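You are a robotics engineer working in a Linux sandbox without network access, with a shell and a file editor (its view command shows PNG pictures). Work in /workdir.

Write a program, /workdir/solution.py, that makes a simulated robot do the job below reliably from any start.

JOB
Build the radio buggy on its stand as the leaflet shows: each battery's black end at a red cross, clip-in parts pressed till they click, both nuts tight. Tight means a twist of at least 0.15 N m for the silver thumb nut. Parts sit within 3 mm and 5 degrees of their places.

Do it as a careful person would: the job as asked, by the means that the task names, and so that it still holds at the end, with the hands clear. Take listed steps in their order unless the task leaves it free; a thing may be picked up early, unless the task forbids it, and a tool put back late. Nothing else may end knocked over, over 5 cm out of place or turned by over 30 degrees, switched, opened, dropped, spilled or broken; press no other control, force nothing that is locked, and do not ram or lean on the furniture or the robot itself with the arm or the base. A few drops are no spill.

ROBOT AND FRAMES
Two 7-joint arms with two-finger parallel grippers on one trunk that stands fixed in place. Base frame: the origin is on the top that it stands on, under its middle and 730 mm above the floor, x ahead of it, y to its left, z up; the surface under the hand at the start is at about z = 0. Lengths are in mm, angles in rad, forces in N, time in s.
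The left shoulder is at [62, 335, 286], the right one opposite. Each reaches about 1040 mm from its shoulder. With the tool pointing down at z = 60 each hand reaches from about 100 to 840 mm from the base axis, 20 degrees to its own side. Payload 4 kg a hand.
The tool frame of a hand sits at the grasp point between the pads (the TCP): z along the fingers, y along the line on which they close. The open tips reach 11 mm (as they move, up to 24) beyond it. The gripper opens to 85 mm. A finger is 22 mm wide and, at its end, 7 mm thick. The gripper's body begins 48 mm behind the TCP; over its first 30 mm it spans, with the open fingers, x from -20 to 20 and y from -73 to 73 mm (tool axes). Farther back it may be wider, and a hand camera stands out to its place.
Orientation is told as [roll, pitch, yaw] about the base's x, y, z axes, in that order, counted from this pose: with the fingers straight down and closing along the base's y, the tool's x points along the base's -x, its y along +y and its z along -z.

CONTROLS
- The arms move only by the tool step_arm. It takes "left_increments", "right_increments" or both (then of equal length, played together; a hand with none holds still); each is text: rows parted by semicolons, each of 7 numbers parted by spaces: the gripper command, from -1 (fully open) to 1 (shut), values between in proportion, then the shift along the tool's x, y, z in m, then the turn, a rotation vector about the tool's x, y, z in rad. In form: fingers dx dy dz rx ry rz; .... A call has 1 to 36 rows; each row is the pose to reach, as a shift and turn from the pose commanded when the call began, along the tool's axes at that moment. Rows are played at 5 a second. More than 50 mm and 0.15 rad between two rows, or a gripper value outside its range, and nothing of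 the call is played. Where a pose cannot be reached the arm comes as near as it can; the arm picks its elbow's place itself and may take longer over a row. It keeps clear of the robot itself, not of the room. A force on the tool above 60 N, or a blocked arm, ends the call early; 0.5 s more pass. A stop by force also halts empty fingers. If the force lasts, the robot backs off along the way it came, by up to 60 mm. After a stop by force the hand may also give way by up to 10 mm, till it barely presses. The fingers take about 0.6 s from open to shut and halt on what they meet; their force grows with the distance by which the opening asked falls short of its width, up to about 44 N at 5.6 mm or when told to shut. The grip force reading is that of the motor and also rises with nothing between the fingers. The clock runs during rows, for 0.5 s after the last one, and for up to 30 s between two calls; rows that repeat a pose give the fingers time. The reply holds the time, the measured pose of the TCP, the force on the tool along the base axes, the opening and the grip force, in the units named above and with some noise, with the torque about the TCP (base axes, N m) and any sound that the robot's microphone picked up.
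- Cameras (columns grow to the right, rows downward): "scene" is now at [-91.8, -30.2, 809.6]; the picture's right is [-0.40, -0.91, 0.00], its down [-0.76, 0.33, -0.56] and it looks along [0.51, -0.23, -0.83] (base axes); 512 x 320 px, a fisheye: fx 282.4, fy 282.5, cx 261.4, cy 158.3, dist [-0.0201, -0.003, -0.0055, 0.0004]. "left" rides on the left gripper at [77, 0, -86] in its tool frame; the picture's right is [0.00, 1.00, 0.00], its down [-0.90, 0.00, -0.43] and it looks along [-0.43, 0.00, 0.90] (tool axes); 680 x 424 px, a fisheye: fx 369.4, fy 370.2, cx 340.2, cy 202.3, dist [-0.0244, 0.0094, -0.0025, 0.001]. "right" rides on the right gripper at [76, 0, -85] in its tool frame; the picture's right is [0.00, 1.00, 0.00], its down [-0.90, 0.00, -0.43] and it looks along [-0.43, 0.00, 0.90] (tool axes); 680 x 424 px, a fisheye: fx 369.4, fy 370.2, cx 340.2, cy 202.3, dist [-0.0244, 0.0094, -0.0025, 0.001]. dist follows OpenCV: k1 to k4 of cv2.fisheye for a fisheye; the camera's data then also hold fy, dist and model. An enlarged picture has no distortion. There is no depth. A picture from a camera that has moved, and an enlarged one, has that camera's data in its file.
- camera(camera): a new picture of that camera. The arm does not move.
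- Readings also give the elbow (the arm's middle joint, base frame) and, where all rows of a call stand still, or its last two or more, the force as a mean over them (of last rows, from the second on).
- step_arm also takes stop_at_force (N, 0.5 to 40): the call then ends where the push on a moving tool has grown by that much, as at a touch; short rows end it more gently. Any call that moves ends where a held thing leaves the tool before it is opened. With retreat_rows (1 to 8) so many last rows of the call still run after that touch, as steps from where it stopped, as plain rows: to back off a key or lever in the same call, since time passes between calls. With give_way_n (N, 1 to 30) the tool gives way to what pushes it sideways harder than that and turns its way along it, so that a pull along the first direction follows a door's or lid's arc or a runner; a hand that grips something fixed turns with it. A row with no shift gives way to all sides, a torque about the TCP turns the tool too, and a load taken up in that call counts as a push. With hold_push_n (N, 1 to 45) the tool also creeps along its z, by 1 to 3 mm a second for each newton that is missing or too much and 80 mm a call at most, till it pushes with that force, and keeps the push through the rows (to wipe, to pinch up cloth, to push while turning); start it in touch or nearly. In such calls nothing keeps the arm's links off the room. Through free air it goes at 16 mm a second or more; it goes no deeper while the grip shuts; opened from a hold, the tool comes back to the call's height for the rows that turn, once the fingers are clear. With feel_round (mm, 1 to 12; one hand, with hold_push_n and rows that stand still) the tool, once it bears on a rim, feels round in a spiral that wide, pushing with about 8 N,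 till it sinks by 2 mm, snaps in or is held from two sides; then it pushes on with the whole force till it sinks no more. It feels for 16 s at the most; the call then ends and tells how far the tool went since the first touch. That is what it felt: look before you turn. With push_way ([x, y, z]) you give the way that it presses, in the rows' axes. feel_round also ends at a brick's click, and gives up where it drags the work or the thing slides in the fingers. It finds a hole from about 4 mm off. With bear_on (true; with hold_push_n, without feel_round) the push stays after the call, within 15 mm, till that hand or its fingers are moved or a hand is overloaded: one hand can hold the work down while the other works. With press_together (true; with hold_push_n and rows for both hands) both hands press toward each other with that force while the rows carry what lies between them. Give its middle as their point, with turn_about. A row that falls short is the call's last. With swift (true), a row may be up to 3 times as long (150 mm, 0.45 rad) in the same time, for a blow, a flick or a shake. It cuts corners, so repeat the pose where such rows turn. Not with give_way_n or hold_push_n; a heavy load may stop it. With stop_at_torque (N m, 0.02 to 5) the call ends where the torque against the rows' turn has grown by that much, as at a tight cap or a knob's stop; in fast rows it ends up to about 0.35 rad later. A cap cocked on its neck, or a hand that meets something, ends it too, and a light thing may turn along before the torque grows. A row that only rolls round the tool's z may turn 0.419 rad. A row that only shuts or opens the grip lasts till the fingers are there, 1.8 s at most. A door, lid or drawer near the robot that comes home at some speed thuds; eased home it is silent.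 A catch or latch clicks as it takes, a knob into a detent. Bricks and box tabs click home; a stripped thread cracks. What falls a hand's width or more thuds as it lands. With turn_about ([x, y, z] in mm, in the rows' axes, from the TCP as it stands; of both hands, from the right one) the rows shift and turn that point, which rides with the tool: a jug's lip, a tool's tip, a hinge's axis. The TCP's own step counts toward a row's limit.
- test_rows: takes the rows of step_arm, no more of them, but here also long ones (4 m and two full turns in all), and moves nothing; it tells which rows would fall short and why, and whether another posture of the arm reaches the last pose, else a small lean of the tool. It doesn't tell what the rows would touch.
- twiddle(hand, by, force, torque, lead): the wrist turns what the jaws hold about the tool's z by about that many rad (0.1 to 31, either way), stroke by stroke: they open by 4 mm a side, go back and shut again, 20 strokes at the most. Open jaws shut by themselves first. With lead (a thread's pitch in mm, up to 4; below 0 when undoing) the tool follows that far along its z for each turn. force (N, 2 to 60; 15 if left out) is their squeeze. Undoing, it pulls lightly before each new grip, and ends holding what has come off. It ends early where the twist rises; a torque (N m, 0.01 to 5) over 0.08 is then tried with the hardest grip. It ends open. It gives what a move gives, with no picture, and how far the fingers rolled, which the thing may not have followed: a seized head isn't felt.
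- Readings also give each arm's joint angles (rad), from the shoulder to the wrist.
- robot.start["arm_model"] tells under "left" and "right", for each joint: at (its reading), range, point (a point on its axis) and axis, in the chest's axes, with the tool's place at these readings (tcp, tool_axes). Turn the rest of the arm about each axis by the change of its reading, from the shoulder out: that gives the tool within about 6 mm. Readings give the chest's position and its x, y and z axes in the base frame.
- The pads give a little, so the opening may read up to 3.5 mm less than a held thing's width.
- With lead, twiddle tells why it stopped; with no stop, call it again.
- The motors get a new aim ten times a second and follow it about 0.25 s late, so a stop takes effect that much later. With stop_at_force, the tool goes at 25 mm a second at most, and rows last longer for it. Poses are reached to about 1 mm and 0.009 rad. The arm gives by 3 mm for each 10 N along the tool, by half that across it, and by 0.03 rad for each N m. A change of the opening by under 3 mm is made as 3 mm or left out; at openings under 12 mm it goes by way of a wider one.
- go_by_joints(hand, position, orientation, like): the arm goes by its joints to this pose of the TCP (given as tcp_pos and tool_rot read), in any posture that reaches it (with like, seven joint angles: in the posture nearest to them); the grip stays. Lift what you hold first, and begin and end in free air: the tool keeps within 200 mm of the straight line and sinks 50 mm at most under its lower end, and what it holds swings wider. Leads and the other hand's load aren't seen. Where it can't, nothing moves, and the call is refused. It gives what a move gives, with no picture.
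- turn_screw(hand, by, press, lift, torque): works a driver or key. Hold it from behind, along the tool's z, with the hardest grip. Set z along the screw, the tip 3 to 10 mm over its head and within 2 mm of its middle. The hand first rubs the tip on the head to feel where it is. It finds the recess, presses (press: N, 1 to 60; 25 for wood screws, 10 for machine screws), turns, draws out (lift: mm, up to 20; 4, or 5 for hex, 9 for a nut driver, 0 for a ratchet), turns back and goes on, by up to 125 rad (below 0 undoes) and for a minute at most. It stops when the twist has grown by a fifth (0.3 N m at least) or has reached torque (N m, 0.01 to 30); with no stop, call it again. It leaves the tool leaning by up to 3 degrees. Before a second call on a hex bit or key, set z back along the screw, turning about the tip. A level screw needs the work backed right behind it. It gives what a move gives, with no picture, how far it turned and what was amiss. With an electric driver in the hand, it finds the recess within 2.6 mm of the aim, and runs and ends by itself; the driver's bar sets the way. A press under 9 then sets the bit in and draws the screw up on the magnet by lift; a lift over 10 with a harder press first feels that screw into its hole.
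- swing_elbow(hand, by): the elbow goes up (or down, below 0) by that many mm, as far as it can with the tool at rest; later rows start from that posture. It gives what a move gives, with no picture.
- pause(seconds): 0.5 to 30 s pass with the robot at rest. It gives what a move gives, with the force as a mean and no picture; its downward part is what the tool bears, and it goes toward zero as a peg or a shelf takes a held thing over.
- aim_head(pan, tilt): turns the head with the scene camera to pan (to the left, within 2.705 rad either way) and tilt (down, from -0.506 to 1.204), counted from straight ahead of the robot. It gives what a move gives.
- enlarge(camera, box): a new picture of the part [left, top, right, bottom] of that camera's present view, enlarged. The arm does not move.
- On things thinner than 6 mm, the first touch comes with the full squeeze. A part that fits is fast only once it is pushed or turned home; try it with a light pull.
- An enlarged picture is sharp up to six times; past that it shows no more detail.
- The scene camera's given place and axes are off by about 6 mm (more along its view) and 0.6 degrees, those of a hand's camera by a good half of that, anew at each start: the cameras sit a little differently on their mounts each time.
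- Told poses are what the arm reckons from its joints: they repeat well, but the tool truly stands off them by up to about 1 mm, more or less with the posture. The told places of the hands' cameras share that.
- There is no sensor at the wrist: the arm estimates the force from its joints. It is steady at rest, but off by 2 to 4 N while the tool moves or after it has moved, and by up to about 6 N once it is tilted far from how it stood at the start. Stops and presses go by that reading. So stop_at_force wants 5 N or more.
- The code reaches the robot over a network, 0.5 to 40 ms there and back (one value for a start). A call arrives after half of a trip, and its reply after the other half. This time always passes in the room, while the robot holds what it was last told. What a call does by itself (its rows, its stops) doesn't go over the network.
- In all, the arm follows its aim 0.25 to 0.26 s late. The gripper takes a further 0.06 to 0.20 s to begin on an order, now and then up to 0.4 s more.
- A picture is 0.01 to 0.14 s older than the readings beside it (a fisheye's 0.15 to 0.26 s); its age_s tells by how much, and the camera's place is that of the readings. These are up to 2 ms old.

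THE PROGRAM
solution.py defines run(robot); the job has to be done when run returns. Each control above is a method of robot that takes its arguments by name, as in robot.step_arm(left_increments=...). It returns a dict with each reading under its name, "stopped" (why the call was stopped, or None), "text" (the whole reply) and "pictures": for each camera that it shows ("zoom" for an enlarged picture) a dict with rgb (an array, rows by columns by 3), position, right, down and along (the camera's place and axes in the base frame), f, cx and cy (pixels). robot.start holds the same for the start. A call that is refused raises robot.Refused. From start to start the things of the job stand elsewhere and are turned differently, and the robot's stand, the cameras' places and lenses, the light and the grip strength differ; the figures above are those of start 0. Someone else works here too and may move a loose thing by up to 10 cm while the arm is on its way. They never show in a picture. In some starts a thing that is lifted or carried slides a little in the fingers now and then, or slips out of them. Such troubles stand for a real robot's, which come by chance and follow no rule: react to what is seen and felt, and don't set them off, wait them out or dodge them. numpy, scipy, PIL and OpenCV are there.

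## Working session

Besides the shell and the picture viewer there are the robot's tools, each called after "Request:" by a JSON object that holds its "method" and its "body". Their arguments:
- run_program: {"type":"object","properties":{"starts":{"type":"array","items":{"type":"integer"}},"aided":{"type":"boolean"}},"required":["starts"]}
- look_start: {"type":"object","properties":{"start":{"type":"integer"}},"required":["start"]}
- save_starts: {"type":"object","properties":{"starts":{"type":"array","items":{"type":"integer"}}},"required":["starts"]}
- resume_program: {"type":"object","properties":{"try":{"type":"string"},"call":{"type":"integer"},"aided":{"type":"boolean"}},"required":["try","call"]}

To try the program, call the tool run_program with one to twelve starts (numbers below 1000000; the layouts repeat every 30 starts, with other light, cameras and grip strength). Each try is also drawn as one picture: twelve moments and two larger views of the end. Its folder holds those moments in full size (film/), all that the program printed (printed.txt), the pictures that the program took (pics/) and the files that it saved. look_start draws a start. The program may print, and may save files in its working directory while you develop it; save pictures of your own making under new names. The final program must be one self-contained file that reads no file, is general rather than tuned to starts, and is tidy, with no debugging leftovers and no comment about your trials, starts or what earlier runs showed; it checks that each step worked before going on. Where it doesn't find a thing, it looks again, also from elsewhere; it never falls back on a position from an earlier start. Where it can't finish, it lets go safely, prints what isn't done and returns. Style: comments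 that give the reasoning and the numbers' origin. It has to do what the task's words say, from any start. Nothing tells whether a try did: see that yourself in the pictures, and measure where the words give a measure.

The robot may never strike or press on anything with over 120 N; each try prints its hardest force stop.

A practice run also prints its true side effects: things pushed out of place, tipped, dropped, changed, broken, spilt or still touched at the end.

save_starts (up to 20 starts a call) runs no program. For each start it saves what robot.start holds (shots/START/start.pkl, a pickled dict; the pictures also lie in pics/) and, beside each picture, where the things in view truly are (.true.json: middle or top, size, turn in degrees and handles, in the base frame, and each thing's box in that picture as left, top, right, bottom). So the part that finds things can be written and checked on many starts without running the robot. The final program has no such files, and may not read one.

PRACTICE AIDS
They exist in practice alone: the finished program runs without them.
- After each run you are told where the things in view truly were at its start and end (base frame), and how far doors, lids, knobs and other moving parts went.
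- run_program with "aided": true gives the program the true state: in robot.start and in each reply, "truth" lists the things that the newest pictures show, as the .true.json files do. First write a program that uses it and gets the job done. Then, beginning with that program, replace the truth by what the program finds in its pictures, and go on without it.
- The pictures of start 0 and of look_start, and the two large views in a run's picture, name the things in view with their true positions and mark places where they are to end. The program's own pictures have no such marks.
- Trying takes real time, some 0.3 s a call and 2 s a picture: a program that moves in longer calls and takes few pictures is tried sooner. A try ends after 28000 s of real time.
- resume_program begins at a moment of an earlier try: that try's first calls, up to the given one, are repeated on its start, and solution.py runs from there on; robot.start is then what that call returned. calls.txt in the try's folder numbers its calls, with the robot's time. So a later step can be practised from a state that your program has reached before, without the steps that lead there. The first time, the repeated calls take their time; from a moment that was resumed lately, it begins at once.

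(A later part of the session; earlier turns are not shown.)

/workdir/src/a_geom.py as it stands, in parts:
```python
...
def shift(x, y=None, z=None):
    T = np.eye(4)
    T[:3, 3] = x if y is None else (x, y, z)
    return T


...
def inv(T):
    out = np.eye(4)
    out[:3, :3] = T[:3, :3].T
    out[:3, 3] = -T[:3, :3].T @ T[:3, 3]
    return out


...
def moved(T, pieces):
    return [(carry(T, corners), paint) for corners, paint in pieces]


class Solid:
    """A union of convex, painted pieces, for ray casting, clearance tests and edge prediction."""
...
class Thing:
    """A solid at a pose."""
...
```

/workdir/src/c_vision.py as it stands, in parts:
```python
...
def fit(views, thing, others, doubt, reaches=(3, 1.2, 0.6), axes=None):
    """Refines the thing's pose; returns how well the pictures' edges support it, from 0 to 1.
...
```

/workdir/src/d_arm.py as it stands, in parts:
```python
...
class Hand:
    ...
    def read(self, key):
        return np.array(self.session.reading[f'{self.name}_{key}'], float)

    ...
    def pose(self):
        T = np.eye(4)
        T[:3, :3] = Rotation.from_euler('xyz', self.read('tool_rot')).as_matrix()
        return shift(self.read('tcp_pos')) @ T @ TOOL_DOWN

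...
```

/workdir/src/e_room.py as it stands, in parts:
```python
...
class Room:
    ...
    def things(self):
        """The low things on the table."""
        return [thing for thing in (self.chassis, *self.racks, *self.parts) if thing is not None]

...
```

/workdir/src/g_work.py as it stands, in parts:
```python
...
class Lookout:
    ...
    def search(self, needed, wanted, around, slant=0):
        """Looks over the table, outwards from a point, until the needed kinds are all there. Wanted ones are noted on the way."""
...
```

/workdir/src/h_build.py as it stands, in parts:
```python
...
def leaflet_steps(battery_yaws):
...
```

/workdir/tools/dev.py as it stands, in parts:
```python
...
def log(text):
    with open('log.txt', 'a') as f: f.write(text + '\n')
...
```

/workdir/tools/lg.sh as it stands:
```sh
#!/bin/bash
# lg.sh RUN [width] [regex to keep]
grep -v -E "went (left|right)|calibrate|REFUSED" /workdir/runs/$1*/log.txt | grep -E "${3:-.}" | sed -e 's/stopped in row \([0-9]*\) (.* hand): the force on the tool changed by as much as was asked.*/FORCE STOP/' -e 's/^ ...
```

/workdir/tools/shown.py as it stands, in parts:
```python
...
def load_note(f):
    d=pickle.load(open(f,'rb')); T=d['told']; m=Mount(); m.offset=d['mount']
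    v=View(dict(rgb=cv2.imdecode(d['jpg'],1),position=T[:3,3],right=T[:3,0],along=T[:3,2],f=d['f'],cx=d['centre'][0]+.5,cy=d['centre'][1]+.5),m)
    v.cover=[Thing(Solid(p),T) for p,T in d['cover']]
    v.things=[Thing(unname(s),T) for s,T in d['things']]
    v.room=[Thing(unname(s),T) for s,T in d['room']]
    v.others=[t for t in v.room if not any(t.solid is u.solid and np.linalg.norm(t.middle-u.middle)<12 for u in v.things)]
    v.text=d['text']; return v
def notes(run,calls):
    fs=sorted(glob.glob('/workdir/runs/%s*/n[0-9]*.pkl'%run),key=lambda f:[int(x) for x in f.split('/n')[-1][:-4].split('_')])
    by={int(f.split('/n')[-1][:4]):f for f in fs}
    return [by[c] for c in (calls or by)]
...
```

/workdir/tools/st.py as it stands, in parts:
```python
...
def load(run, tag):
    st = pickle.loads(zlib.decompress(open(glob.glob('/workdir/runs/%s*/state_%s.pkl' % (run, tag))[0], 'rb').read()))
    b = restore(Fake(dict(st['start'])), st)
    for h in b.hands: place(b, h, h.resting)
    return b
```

View /workdir/runs/034_start17/film.png

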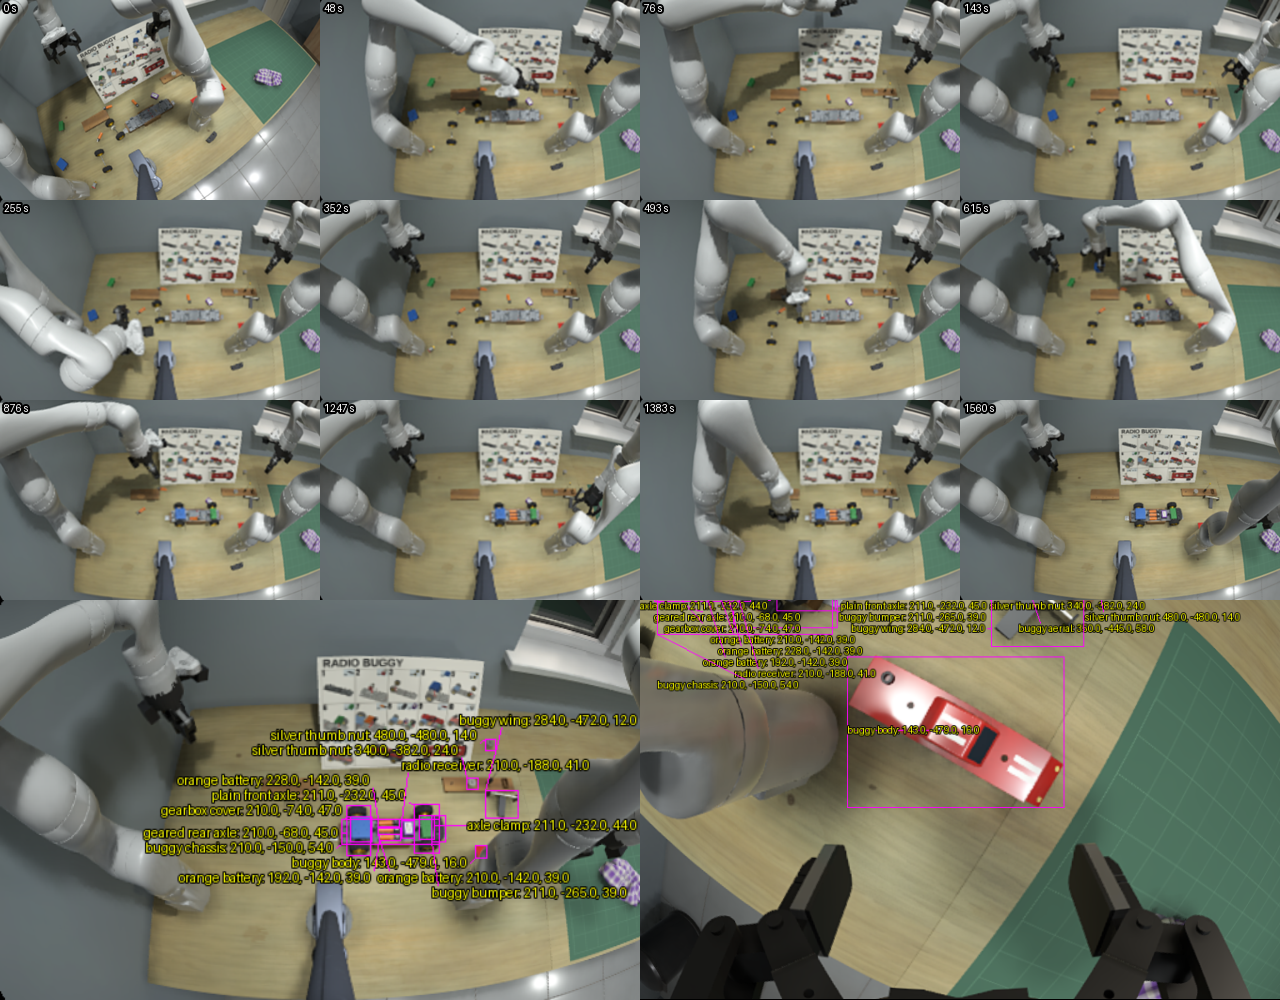

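```bash
cd /workdir && tools/lg.sh 034_start7 150 | awk '$1>=146 && $1<=176' | grep -v -E "tried|CHECK"; echo; tools/lg.sh 034_start17 150 | awk '$1>=316 && $1<=410' | grep -v -E "tried|CHECK"; sed -n '163,168p' runs/034_start7/calls.txt | cut -c1-250
```

```text
148 inspect motor motor(340,564,7)0.97
148 plan motor left 2.85 True 0.79 0.78 1
151 approach 0.98 1.78 0.01 0.67
154 grasp False 34.00 34.00 [0.25 0.25 0.18] [1.3 0.1 2.3]
156 in hand [0.86 0.94 0.91 0.91] [-0.36 -0.45 -0.08] [-0.13 -0.03 -0.17]
160 in hand [0.93 0.94 0.95 0.95] [0. 0. 0.] [0. 0. -0.]
160 buggy 0.73 [-0.18 -1.12 -0.13] -0.27
160 line up [0.4 0.35 11.91] [-0.13 -0.05 -0.03]
162 <step_arm> FORCE STOP
162 down True [0.3 -0.05 1.01] [1.1 0.7 0.7]
163 <step_arm> heard: snap
163 pushed [0.5 -0.35 0.01] [0. 0.2 26.8]
165 <step_arm> heard: pop
167 buggy 0.82 [-0.07 -0.88 -0.34] -0.22
167 placed 0.99 [0.11 0.07 1.05] [0.48 0.04 0.69]
172 <step_arm> FORCE STOP
173 <step_arm> heard: snap
173 pressed 27 [0.06 -0.09 -0.99] [-3.4 3.1 28.2]
175 buggy 0.86 [0.86 -1.63 -0.79] -0.30
175 placed 0.97 [-0.19 -0.09 -0.02] [-0.34 -0.16 0.49]

320 inspect battery battery(367,8,6)0.77
323 settle 0.77 0.71 [366.8 9.41 11.67] [14.9 21.42 4.41]
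323 plan battery right 0.86 True 0.29 0.00 1
329 approach 0.89 0.99 0.02 0.38
332 grasp False 13.90 14 [0.25 -0.35 0.22] [1.6 0.1 0.6]
334 in hand [0.71 0.85 0.85 0.8] [-0.41 0.12 -0.3] [-0. 0.2 -0.26]
335 <go_by_joints> stopped (right hand): the held thing left the tool; the commanded pose is now the measured one
335 TROUBLE battery stopped (right hand): the held thing left the tool; the commanded pose is now the measured one
339 search [253.93 -135.2 0.] 757 receiver(291,-229,8)0.97 battery(301,-100,6)0.92
341 inspect battery battery(302,-101,6)0.87
341 plan battery left 0.09 True 0.01 0.00 1
345 approach 0.91 1.81 0.01 2.24
348 grasp False 13.90 14 [0.13 -0.17 0.15] [2.5 1.3 2.4]
350 in hand [0.83 0.92 0.92 0.92] [-0.43 -0.34 -0.08] [0.02 0.2 0.02]
354 in hand [0.8 0.78 0.78 0.78] [0. 0. 0.] [0. 0. 0.]
354 buggy 0.87 [0.5 -0.08 0.24] -0.46
354 line up [0.05 0.77 19.92] [0.02 -0.19 0.53]
356 down False [0.15 0.47 3.42] [-0.1 3.5 4.4]
360 buggy 0.87 [0.74 -0.17 -0.14] -0.41
360 placed 0.88 [-0.21 0.49 3.8] [0.06 -0.47 0.1]
364 <step_arm> heard: snap | FORCE STOP
365 pressed 27 [0.9 -0.83 -1.15] [-3.3 11.2 26.7]
367 buggy 0.89 [0.62 0.52 0.11] -0.29
367 placed 0.85 [0.11 0.69 -0.34] [0.02 -0.12 -0.21]
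372 inspect battery battery(246,115,6)0.78
372 plan battery left 0.16 True 0.01 0.00 1
376 approach 0.88 0.99 0.01 2.89
379 grasp False 13.90 14 [0.02 -0.4 -0.4] [-0.6 -0.5 3.7]
381 in hand [0.71 0.82 0.82 0.81] [-0.36 -0.33 -0.27] [0.02 0.16 -0.22]
383 <go_by_joints> heard: thud | stopped (left hand): the held thing left the tool; the commanded pose is now the measured one
383 TROUBLE battery stopped (left hand): the held thing left the tool; the commanded pose is now the measured one
388 search [223.93 14.8 0.] 748 battery(254,25,6)0.83
391 inspect battery battery(256,26,6)0.85
391 plan battery left 0.10 True 0.00 0.00 1
395 approach 0.90 1.63 0.00 3.08
398 grasp False 13.90 14 [0.19 -0.26 -0.21] [2. -0.4 0.9]
400 in hand [0.77 0.86 0.85 0.77] [-0.44 -0.36 0.28] [0.01 -0.02 0.11]
405 in hand [0.77 0.77 0.77 0.7] [0. 0. 0.] [0. -0. -0.]
405 buggy 0.86 [0.43 -0.11 0.3] -0.38
405 line up [-0.25 0.76 19.87] [0.06 0.17 0.27]
407 down False [0.15 -0.44 7.47] [0.3 1.6 1.5]
163 570.4 s step_arm
164 571.3 s step_arm
165 573.5 s step_arm
166 575.1 s step_arm
167 575.1 s enlarge
168 576.9 s step_arm
```

```bash
cd /workdir && cat > /tmp/t2.py <<'EOF'
import sys
sys.argv=['x']
exec(open('/workdir/tools/shown.py').read())
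steps=leaflet_steps([0]*3)
def check(v, chassis, solid, place, others):
    whole=Thing(Solid(chassis.solid.pieces+moved(place,solid.pieces)),chassis.pose)
    s0=fit([v],whole,others,(1.2,1.2,0.4,0.002,0.002,0.01))
    oth=[Thing(chassis.solid,whole.pose),*others]
    own=Thing(solid,whole.pose@place); t=fit([v],own,oth,(0.4,0.4,0.8,0.01,0.01,0.01),(1.5,1,0.6))
    lo=Thing(solid,whole.pose@place); l=fit([v],lo,oth,(3,3,2,0.06,0.06,0.06),(6,3,1.5,0.6))
    return s0,t,l,(inv(whole.pose)@own.pose-place)[:3,3],(inv(whole.pose)@lo.pose-place)[:3,3],(inv(chassis.pose)@whole.pose)[:3,3]
rng=np.random.default_rng(0)
for run in ['034_start4','034_start10','034_start7']:
  L=open(glob.glob('/workdir/runs/%s*/log.txt'%run)[0]).read().split('\n')
  for f in notes(run,[]):
    d=pickle.load(open(f,'rb'))
    if not d['text'].startswith('placed'): continue
    v=load_note(f); part=v.things[0]; ch=v.room[0]; call=int(f.split('/n')[-1][:4])
    step=min([s for s in steps if s.kind.solid is part.solid],key=lambda s:np.linalg.norm((ch.pose@s.place-part.pose)[:3,3]))
    snaps=0; turned=0
    for l in L:
        w=l.split()
        if w and w[0]=='CHECKPOINT' and int(w[3])<call: snaps=0; turned=0
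        if w and w[0].isdigit() and int(w[0])<=call:
            snaps+=l.count('snap')-l.count('pop')
            m=re.search(r'rolled: ([\d.]+)',l); turned+=float(m[1]) if m else 0
        if w and w[0].isdigit() and int(w[0])>call: break
    h=0 if snaps>0 else max(0,step.rest-turned*0.8/6.283)
    others=[t for t in v.room[1:3]]
    r=check(v,ch,part.solid,shift(0,0,h)@step.place,others)
    a=rng.random()*6.28
    n=check(v,ch,part.solid,shift(4*np.cos(a),4*np.sin(a),h)@step.place,others)
    print(run[-3:],call,step.kind.name[-7:],'h%.1f'%h,'%.2f t%.2f l%.2f'%r[:3],r[3].round(1),r[4].round(1),r[5].round(1),'| neg t%.2f l%.2f'%n[1:3],np.linalg.norm(n[4][:2]).round(1))
EOF
OMP_NUM_THREADS=1 python3 /tmp/t2.py | sed 's/  */ /g; s/\[ /[/g'
```

```text
rt4 117 motor h0.0 0.88 t0.92 l0.93 [0.2 0.1 0.1] [0.9 0.2 0.4] [0.6 0.9 0.1] | neg t0.53 l0.88 12.4
rt4 143 ar axle h0.0 0.77 t0.78 l0.78 [0. -0.1 0.6] [0. -0.1 0.6] [0.3 0.2 0.2] | neg t0.53 l0.77 3.9
rt4 168 x cover h0.0 0.73 t0.82 l0.75 [-0.1 -0.7 0.9] [0.1 -2.4 3.8] [-0.1 0.1 0. ] | neg t0.48 l0.75 4.7
rt4 200 nt axle h0.0 0.83 t0.86 l0.85 [0.1 0.2 0.1] [0. 0.2 -0. ] [0.2 -0.2 0.2] | neg t0.42 l0.85 3.9
rt4 225 e clamp h0.0 0.80 t0.91 l0.73 [0. -0.1 0.9] [-0.2 -2.6 4.9] [1.2 -0.1 0.5] | neg t0.63 l0.72 1.8
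rt4 250 battery h4.0 0.86 t0.89 l0.90 [-0.1 -0.3 -0.2] [-0.2 -0.3 -0.3] [1.2 0.9 0.4] | neg t0.49 l0.83 3.3
rt4 256 battery h0.0 0.87 t0.88 l0.90 [-0.1 -0.2 -0.6] [0.9 0.5 -0. ] [1.1 0.8 0.5] | neg t0.51 l0.90 4.8
rt4 282 battery h4.0 0.88 t0.91 l0.91 [-0.1 0.9 -0.4] [-0.1 0.9 -0.5] [0.7 0.6 0.2] | neg t0.39 l0.91 4.9
rt4 288 battery h0.0 0.89 t0.90 l0.91 [-0. -0.1 -0.4] [0.6 -0.1 -0.6] [0.6 0.5 -0. ] | neg t0.65 l0.92 4.4
rt4 310 battery h4.0 0.83 t0.90 l0.90 [-0.6 0.5 0.8] [-0.3 0.5 1.4] [1. 1.1 0.4] | neg t0.56 l0.83 3.0
rt4 316 battery h0.0 0.88 t0.93 l0.93 [-0. -0.1 -0.5] [-1.1 0.5 -2.9] [0.5 0.5 0. ] | neg t0.49 l0.93 5.0
rt4 371 bumper h0.0 0.84 t1.00 l1.00 [0.1 -0.2 -0.7] [0.1 -0.3 -1. ] [0.3 -0.8 0.3] | neg t0.46 l1.00 3.9
rt4 396 eceiver h0.0 0.90 t0.98 l0.99 [-0. 0. 0.7] [0.1 0.2 1.6] [1.3 0.6 0.5] | neg t0.48 l0.99 3.9
rt4 419 body h0.0 0.88 t0.91 l0.91 [-0.1 -0.2 -0.2] [-0.1 -0.2 -0.3] [0.1 0.5 -0.8] | neg t0.70 l0.91 4.9
rt4 444 umb nut h4.5 0.88 t0.92 l0.86 [-0.3 0.2 0.8] [1.1 1. 4.1] [1.6 1.4 0.2] | neg t0.49 l0.95 4.6
rt4 452 umb nut h2.5 0.84 t0.90 l0.90 [-0.2 0. 0.9] [0.6 1.4 3.2] [-0.1 1.3 -0. ] | neg t0.57 l0.73 8.7
rt4 461 umb nut h0.4 0.81 t0.86 l0.94 [0.1 -0.2 1.3] [1.1 0.4 2.9] [0.6 1.2 0. ] | neg t0.50 l0.92 3.6
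rt4 468 umb nut h0.0 0.79 t0.82 l0.93 [0.3 -0.3 1. ] [1.4 0.5 3.2] [0.6 1.1 -0. ] | neg t0.47 l0.84 5.2
rt4 472 umb nut h0.0 0.89 t0.90 l0.89 [0.1 -0.3 0.5] [1.8 -0. 3.9] [1. 1.3 -0.2] | neg t0.52 l0.85 4.6
rt4 495 umb nut h4.5 0.74 t0.94 l0.93 [-0.2 0. 0.5] [-0.2 0.8 2.2] [0.3 0.5 0.3] | neg t0.45 l0.73 7.5
rt4 506 umb nut h2.3 0.81 t0.89 l0.87 [-0.1 -0. 0.4] [-0.6 1.2 3.9] [-0.7 0.4 0.5] | neg t0.33 l0.84 4.6
rt4 517 umb nut h0.2 0.75 t0.85 l0.91 [-0.4 0. 0.6] [-1.2 0.7 2.5] [-0.5 1.4 0.4] | neg t0.35 l0.88 4.1
rt4 524 umb nut h0.0 0.71 t0.86 l0.89 [-0.2 0.1 0.6] [-1.1 0.6 1.7] [-0.3 -0.5 0.3] | neg t0.33 l0.89 4.2
rt4 528 umb nut h0.0 0.74 t0.86 l0.86 [-0.2 0.2 0.5] [-0.9 1.3 3.1] [-0.4 -0.1 -0.2] | neg t0.41 l0.85 4.9
t10 143 motor h0.0 0.90 t0.95 l0.96 [0.4 0.2 0.2] [1. 0.3 0.5] [0.6 0.8 0.4] | neg t0.57 l0.87 11.9
t10 174 ar axle h0.0 0.78 t0.72 l0.73 [-0.2 -0. 0.6] [-0.3 -0.1 0.4] [-0.4 -0. 0.5] | neg t0.32 l0.73 3.9
t10 198 x cover h0.0 0.75 t0.87 l0.73 [-0.1 -0.1 0.3] [-0. 2.3 2.1] [-0.4 0.1 0.1] | neg t0.41 l0.73 4.7
t10 224 nt axle h0.0 0.78 t0.76 l0.75 [-0.3 0.1 0.7] [-0.3 0.3 0.9] [-0.5 0.1 -0. ] | neg t0.33 l0.76 4.3
t10 249 e clamp h0.0 0.79 t0.87 l0.82 [-0.1 0.5 1. ] [-0.1 2.6 4.5] [-0.4 -0.1 0.3] | neg t0.69 l0.83 6.2
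t10 274 battery h4.0 0.87 t0.92 l0.92 [-0.2 -0.1 -0.3] [-0.5 0. -0.8] [0.5 0.3 0.5] | neg t0.60 l0.92 3.7
t10 281 battery h0.0 0.89 t0.92 l0.94 [0. 0.5 -0.4] [1.2 0.5 0.3] [0.5 0.3 0.3] | neg t0.64 l0.82 4.7
t10 309 battery h4.0 0.91 t0.93 l0.93 [-0.2 0.3 -0.4] [-0.4 0.3 -0.8] [0.4 0.6 0.6] | neg t0.43 l0.93 3.4
t10 316 battery h0.0 0.90 t0.90 l0.93 [-0.2 0.6 -1.1] [-0.6 0.5 -2.5] [0.4 0.6 0.4] | neg t0.57 l0.93 4.0
t10 341 battery h4.0 0.86 t0.90 l0.91 [-0.5 -0.6 1. ] [0.3 -0.7 2.5] [0.4 0. 0.6] | neg t0.61 l0.91 3.4
t10 348 battery h0.0 0.89 t0.91 l0.91 [-0. 0.5 -0.8] [0.8 0.5 -0.5] [0.3 0.1 0.1] | neg t0.64 l0.91 4.5
t10 381 bumper h0.0 0.87 t0.84 l0.83 [-0.4 -0.1 -0.4] [-0.5 -0.3 -0.6] [-0.3 0.7 0.3] | neg t0.44 l0.83 4.1
t10 406 eceiver h0.0 0.87 t0.93 l0.95 [-0.1 0. 0.6] [-0.5 0.4 1.9] [-0.2 -0.2 -0.3] | neg t0.66 l0.43 4.6
t10 429 body h0.0 0.85 t0.89 l0.89 [0.3 0.1 -0.5] [0.5 0.1 -0.8] [-0.3 -0.6 -0.8] | neg t0.85 l0.87 2.0
t10 507 umb nut h4.5 0.84 t0.81 l0.92 [0.2 0. -0.5] [2. 1.6 3.8] [-1.9 0. 0. ] | neg t0.50 l0.93 4.0
t10 515 umb nut h2.5 0.81 t0.91 l0.91 [-0.2 0.6 0.1] [1.3 2.5 3.4] [-0.7 -0.7 0.2] | neg t0.53 l0.89 3.5
t10 524 umb nut h0.4 0.77 t0.78 l0.93 [0.3 0.3 -1. ] [1.9 1.6 2.5] [-1.9 -1. -0.1] | neg t0.33 l0.94 6.1
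t10 722 umb nut h0.4 0.76 t0.82 l0.86 [0.4 0.6 0.2] [-0.8 1.2 3.5] [-1. -0.6 0.2] | neg t0.53 l0.89 2.4
t10 728 umb nut h0.0 0.76 t0.83 l0.86 [0.4 0.8 -0.5] [-0.6 2. 3.5] [-0.6 -0.1 -0.1] | neg t0.35 l0.87 5.3
t10 732 umb nut h0.0 0.77 t0.83 l0.90 [0.2 0.5 -0.7] [-0.6 1.3 1.4] [-0.5 -0.3 0.9] | neg t0.58 l0.82 2.0
rt7 167 motor h1.2 0.85 t0.99 l0.99 [0.1 0.1 -0.3] [0.1 0.1 -0.3] [-0.1 -0.9 -0.4] | neg t0.25 l0.99 4.0
rt7 175 motor h0.0 0.85 t0.97 l0.97 [-0.2 -0.1 -0. ] [-0.3 -0.2 0.3] [0.8 -1.7 -0.7] | neg t0.45 l0.77 4.9
rt7 201 ar axle h0.0 0.76 t0.79 l0.78 [0. -0. 0.3] [0. -0.1 0.3] [1.4 0.4 0.9] | neg t0.60 l0.79 3.8
rt7 225 x cover h0.0 0.76 t0.75 l0.63 [0.1 -0.1 0.5] [-0.2 -1.2 2.7] [0.4 -1.5 -0.4] | neg t0.37 l0.65 3.2
rt7 250 nt axle h0.0 0.78 t0.78 l0.77 [0.3 0. 0.2] [0.3 0.1 0.2] [0.3 0.1 -0.3] | neg t0.40 l0.78 3.6
rt7 274 e clamp h0.0 0.77 t0.90 l0.83 [-0.1 -0.2 0.4] [0. -2.4 4.1] [0.6 -0.6 -0.9] | neg t0.64 l0.82 2.1
rt7 297 battery h4.0 0.87 t0.92 l0.93 [-0.2 0. -0.4] [-0.4 0. -0.7] [0.4 -0.9 -0.6] | neg t0.61 l0.91 3.9
rt7 303 battery h0.0 0.88 t0.93 l0.94 [0.1 -0.3 -0.3] [0.5 -0.3 -0.7] [0.5 -0.9 -0.6] | neg t0.47 l0.94 4.3
rt7 327 battery h4.0 0.87 t0.90 l0.90 [-0.2 0.4 -0.7] [-0.6 0.4 -1.5] [0.4 -0.8 -0.5] | neg t0.43 l0.84 3.6
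rt7 333 battery h0.0 0.89 t0.86 l0.90 [-0.1 0.5 -1.1] [-0.3 0.5 -2.2] [0.4 -0.4 -0.4] | neg t0.73 l0.92 4.9
rt7 355 battery h4.0 0.85 t0.90 l0.91 [0.6 0.6 1.4] [0.1 0.6 2.3] [0.5 -1.2 -0.5] | neg t0.46 l0.91 3.5
rt7 361 battery h0.0 0.89 t0.95 l0.96 [-0. -0.2 0.2] [0.1 -0.2 0.4] [1. -1.3 -0.6] | neg t0.53 l0.90 2.7
rt7 367 battery h0.0 0.86 t0.81 l0.88 [0.2 -0.5 -0.6] [0.4 -2. -2.1] [0.1 -1.2 -0.7] | neg t0.32 l0.91 5.0
rt7 391 bumper h0.0 0.76 t0.89 l0.89 [0.1 0.1 0.6] [0. 0.2 0.8] [-0.4 1. -0. ] | neg t0.51 l0.89 4.2
rt7 417 eceiver h0.0 0.87 t0.99 l1.00 [-0.1 0. 0.6] [0.1 0.1 1.5] [-0.5 0.7 -0.1] | neg t0.59 l1.00 3.9
rt7 442 body h0.0 0.77 t0.92 l0.91 [-0.2 -0. -0.2] [-0.2 -0. -0.3] [-0.3 1. -0.7] | neg t0.75 l0.93 4.0
rt7 467 umb nut h4.5 0.74 t0.90 l0.89 [0.2 -0.2 0.2] [0.8 0.5 2.6] [-1. 0.2 -0.2] | neg t0.56 l0.88 4.5
rt7 474 umb nut h2.4 0.76 t0.88 l0.89 [0.3 -0.4 0.8] [0.8 0.4 2.4] [-1.2 0.6 -0.6] | neg t0.62 l0.78 8.3
rt7 481 umb nut h0.3 0.77 t0.93 l0.84 [0.3 -0.3 0.5] [0.3 -1.6 1.4] [-1.2 -0.1 -0.3] | neg t0.66 l0.79 9.1
rt7 487 umb nut h0.0 0.78 t0.86 l0.85 [0.3 -0.3 0.1] [-0.3 -1.8 1.8] [-0.8 0.2 -0.5] | neg t0.53 l0.89 4.4
rt7 491 umb nut h0.0 0.70 t0.90 l0.89 [0.3 -0.1 0.2] [1.6 0.4 1.4] [-0.7 0.3 0.2] | neg t0.55 l0.82 6.2
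rt7 517 umb nut h4.5 0.75 t0.93 l0.88 [0.1 0. 0.9] [-0.1 0.6 2.8] [0.7 0.1 0.7] | neg t0.39 l0.84 4.4
rt7 526 umb nut h2.4 0.78 t0.86 l0.88 [0.2 -0.5 0.4] [0. 0.3 2.3] [1.1 -0.3 1. ] | neg t0.42 l0.83 3.6
rt7 536 umb nut h0.3 0.87 t0.90 l0.91 [-0. -0.3 0.5] [0.5 0.7 1.9] [2. -0. 0.5] | neg t0.33 l0.91 3.5
rt7 542 umb nut h0.0 0.80 t0.84 l0.89 [0.2 -0.2 0.2] [-0. 0.6 2. ] [0.9 -0.5 0.7] | neg t0.58 l0.89 3.5
rt7 546 umb nut h0.0 0.81 t0.95 l0.91 [0.1 -0.1 0.6] [-0.2 0.3 1.8] [0.4 -1. 0.5] | neg t0.39 l0.93 4.2
rt7 582 aerial h0.0 0.76 t0.80 l0.80 [-1.1 0.4 -0. ] [-1.1 0.6 -0.1] [1.6 0.6 0.4] | neg t0.40 l0.64 5.0
rt7 628 wing h0.0 0.74 t0.92 l0.92 [0.6 -0.5 0.1] [0.7 -0.5 0.1] [2. -2.5 0.7] | neg t0.92 l0.92 1.5
```

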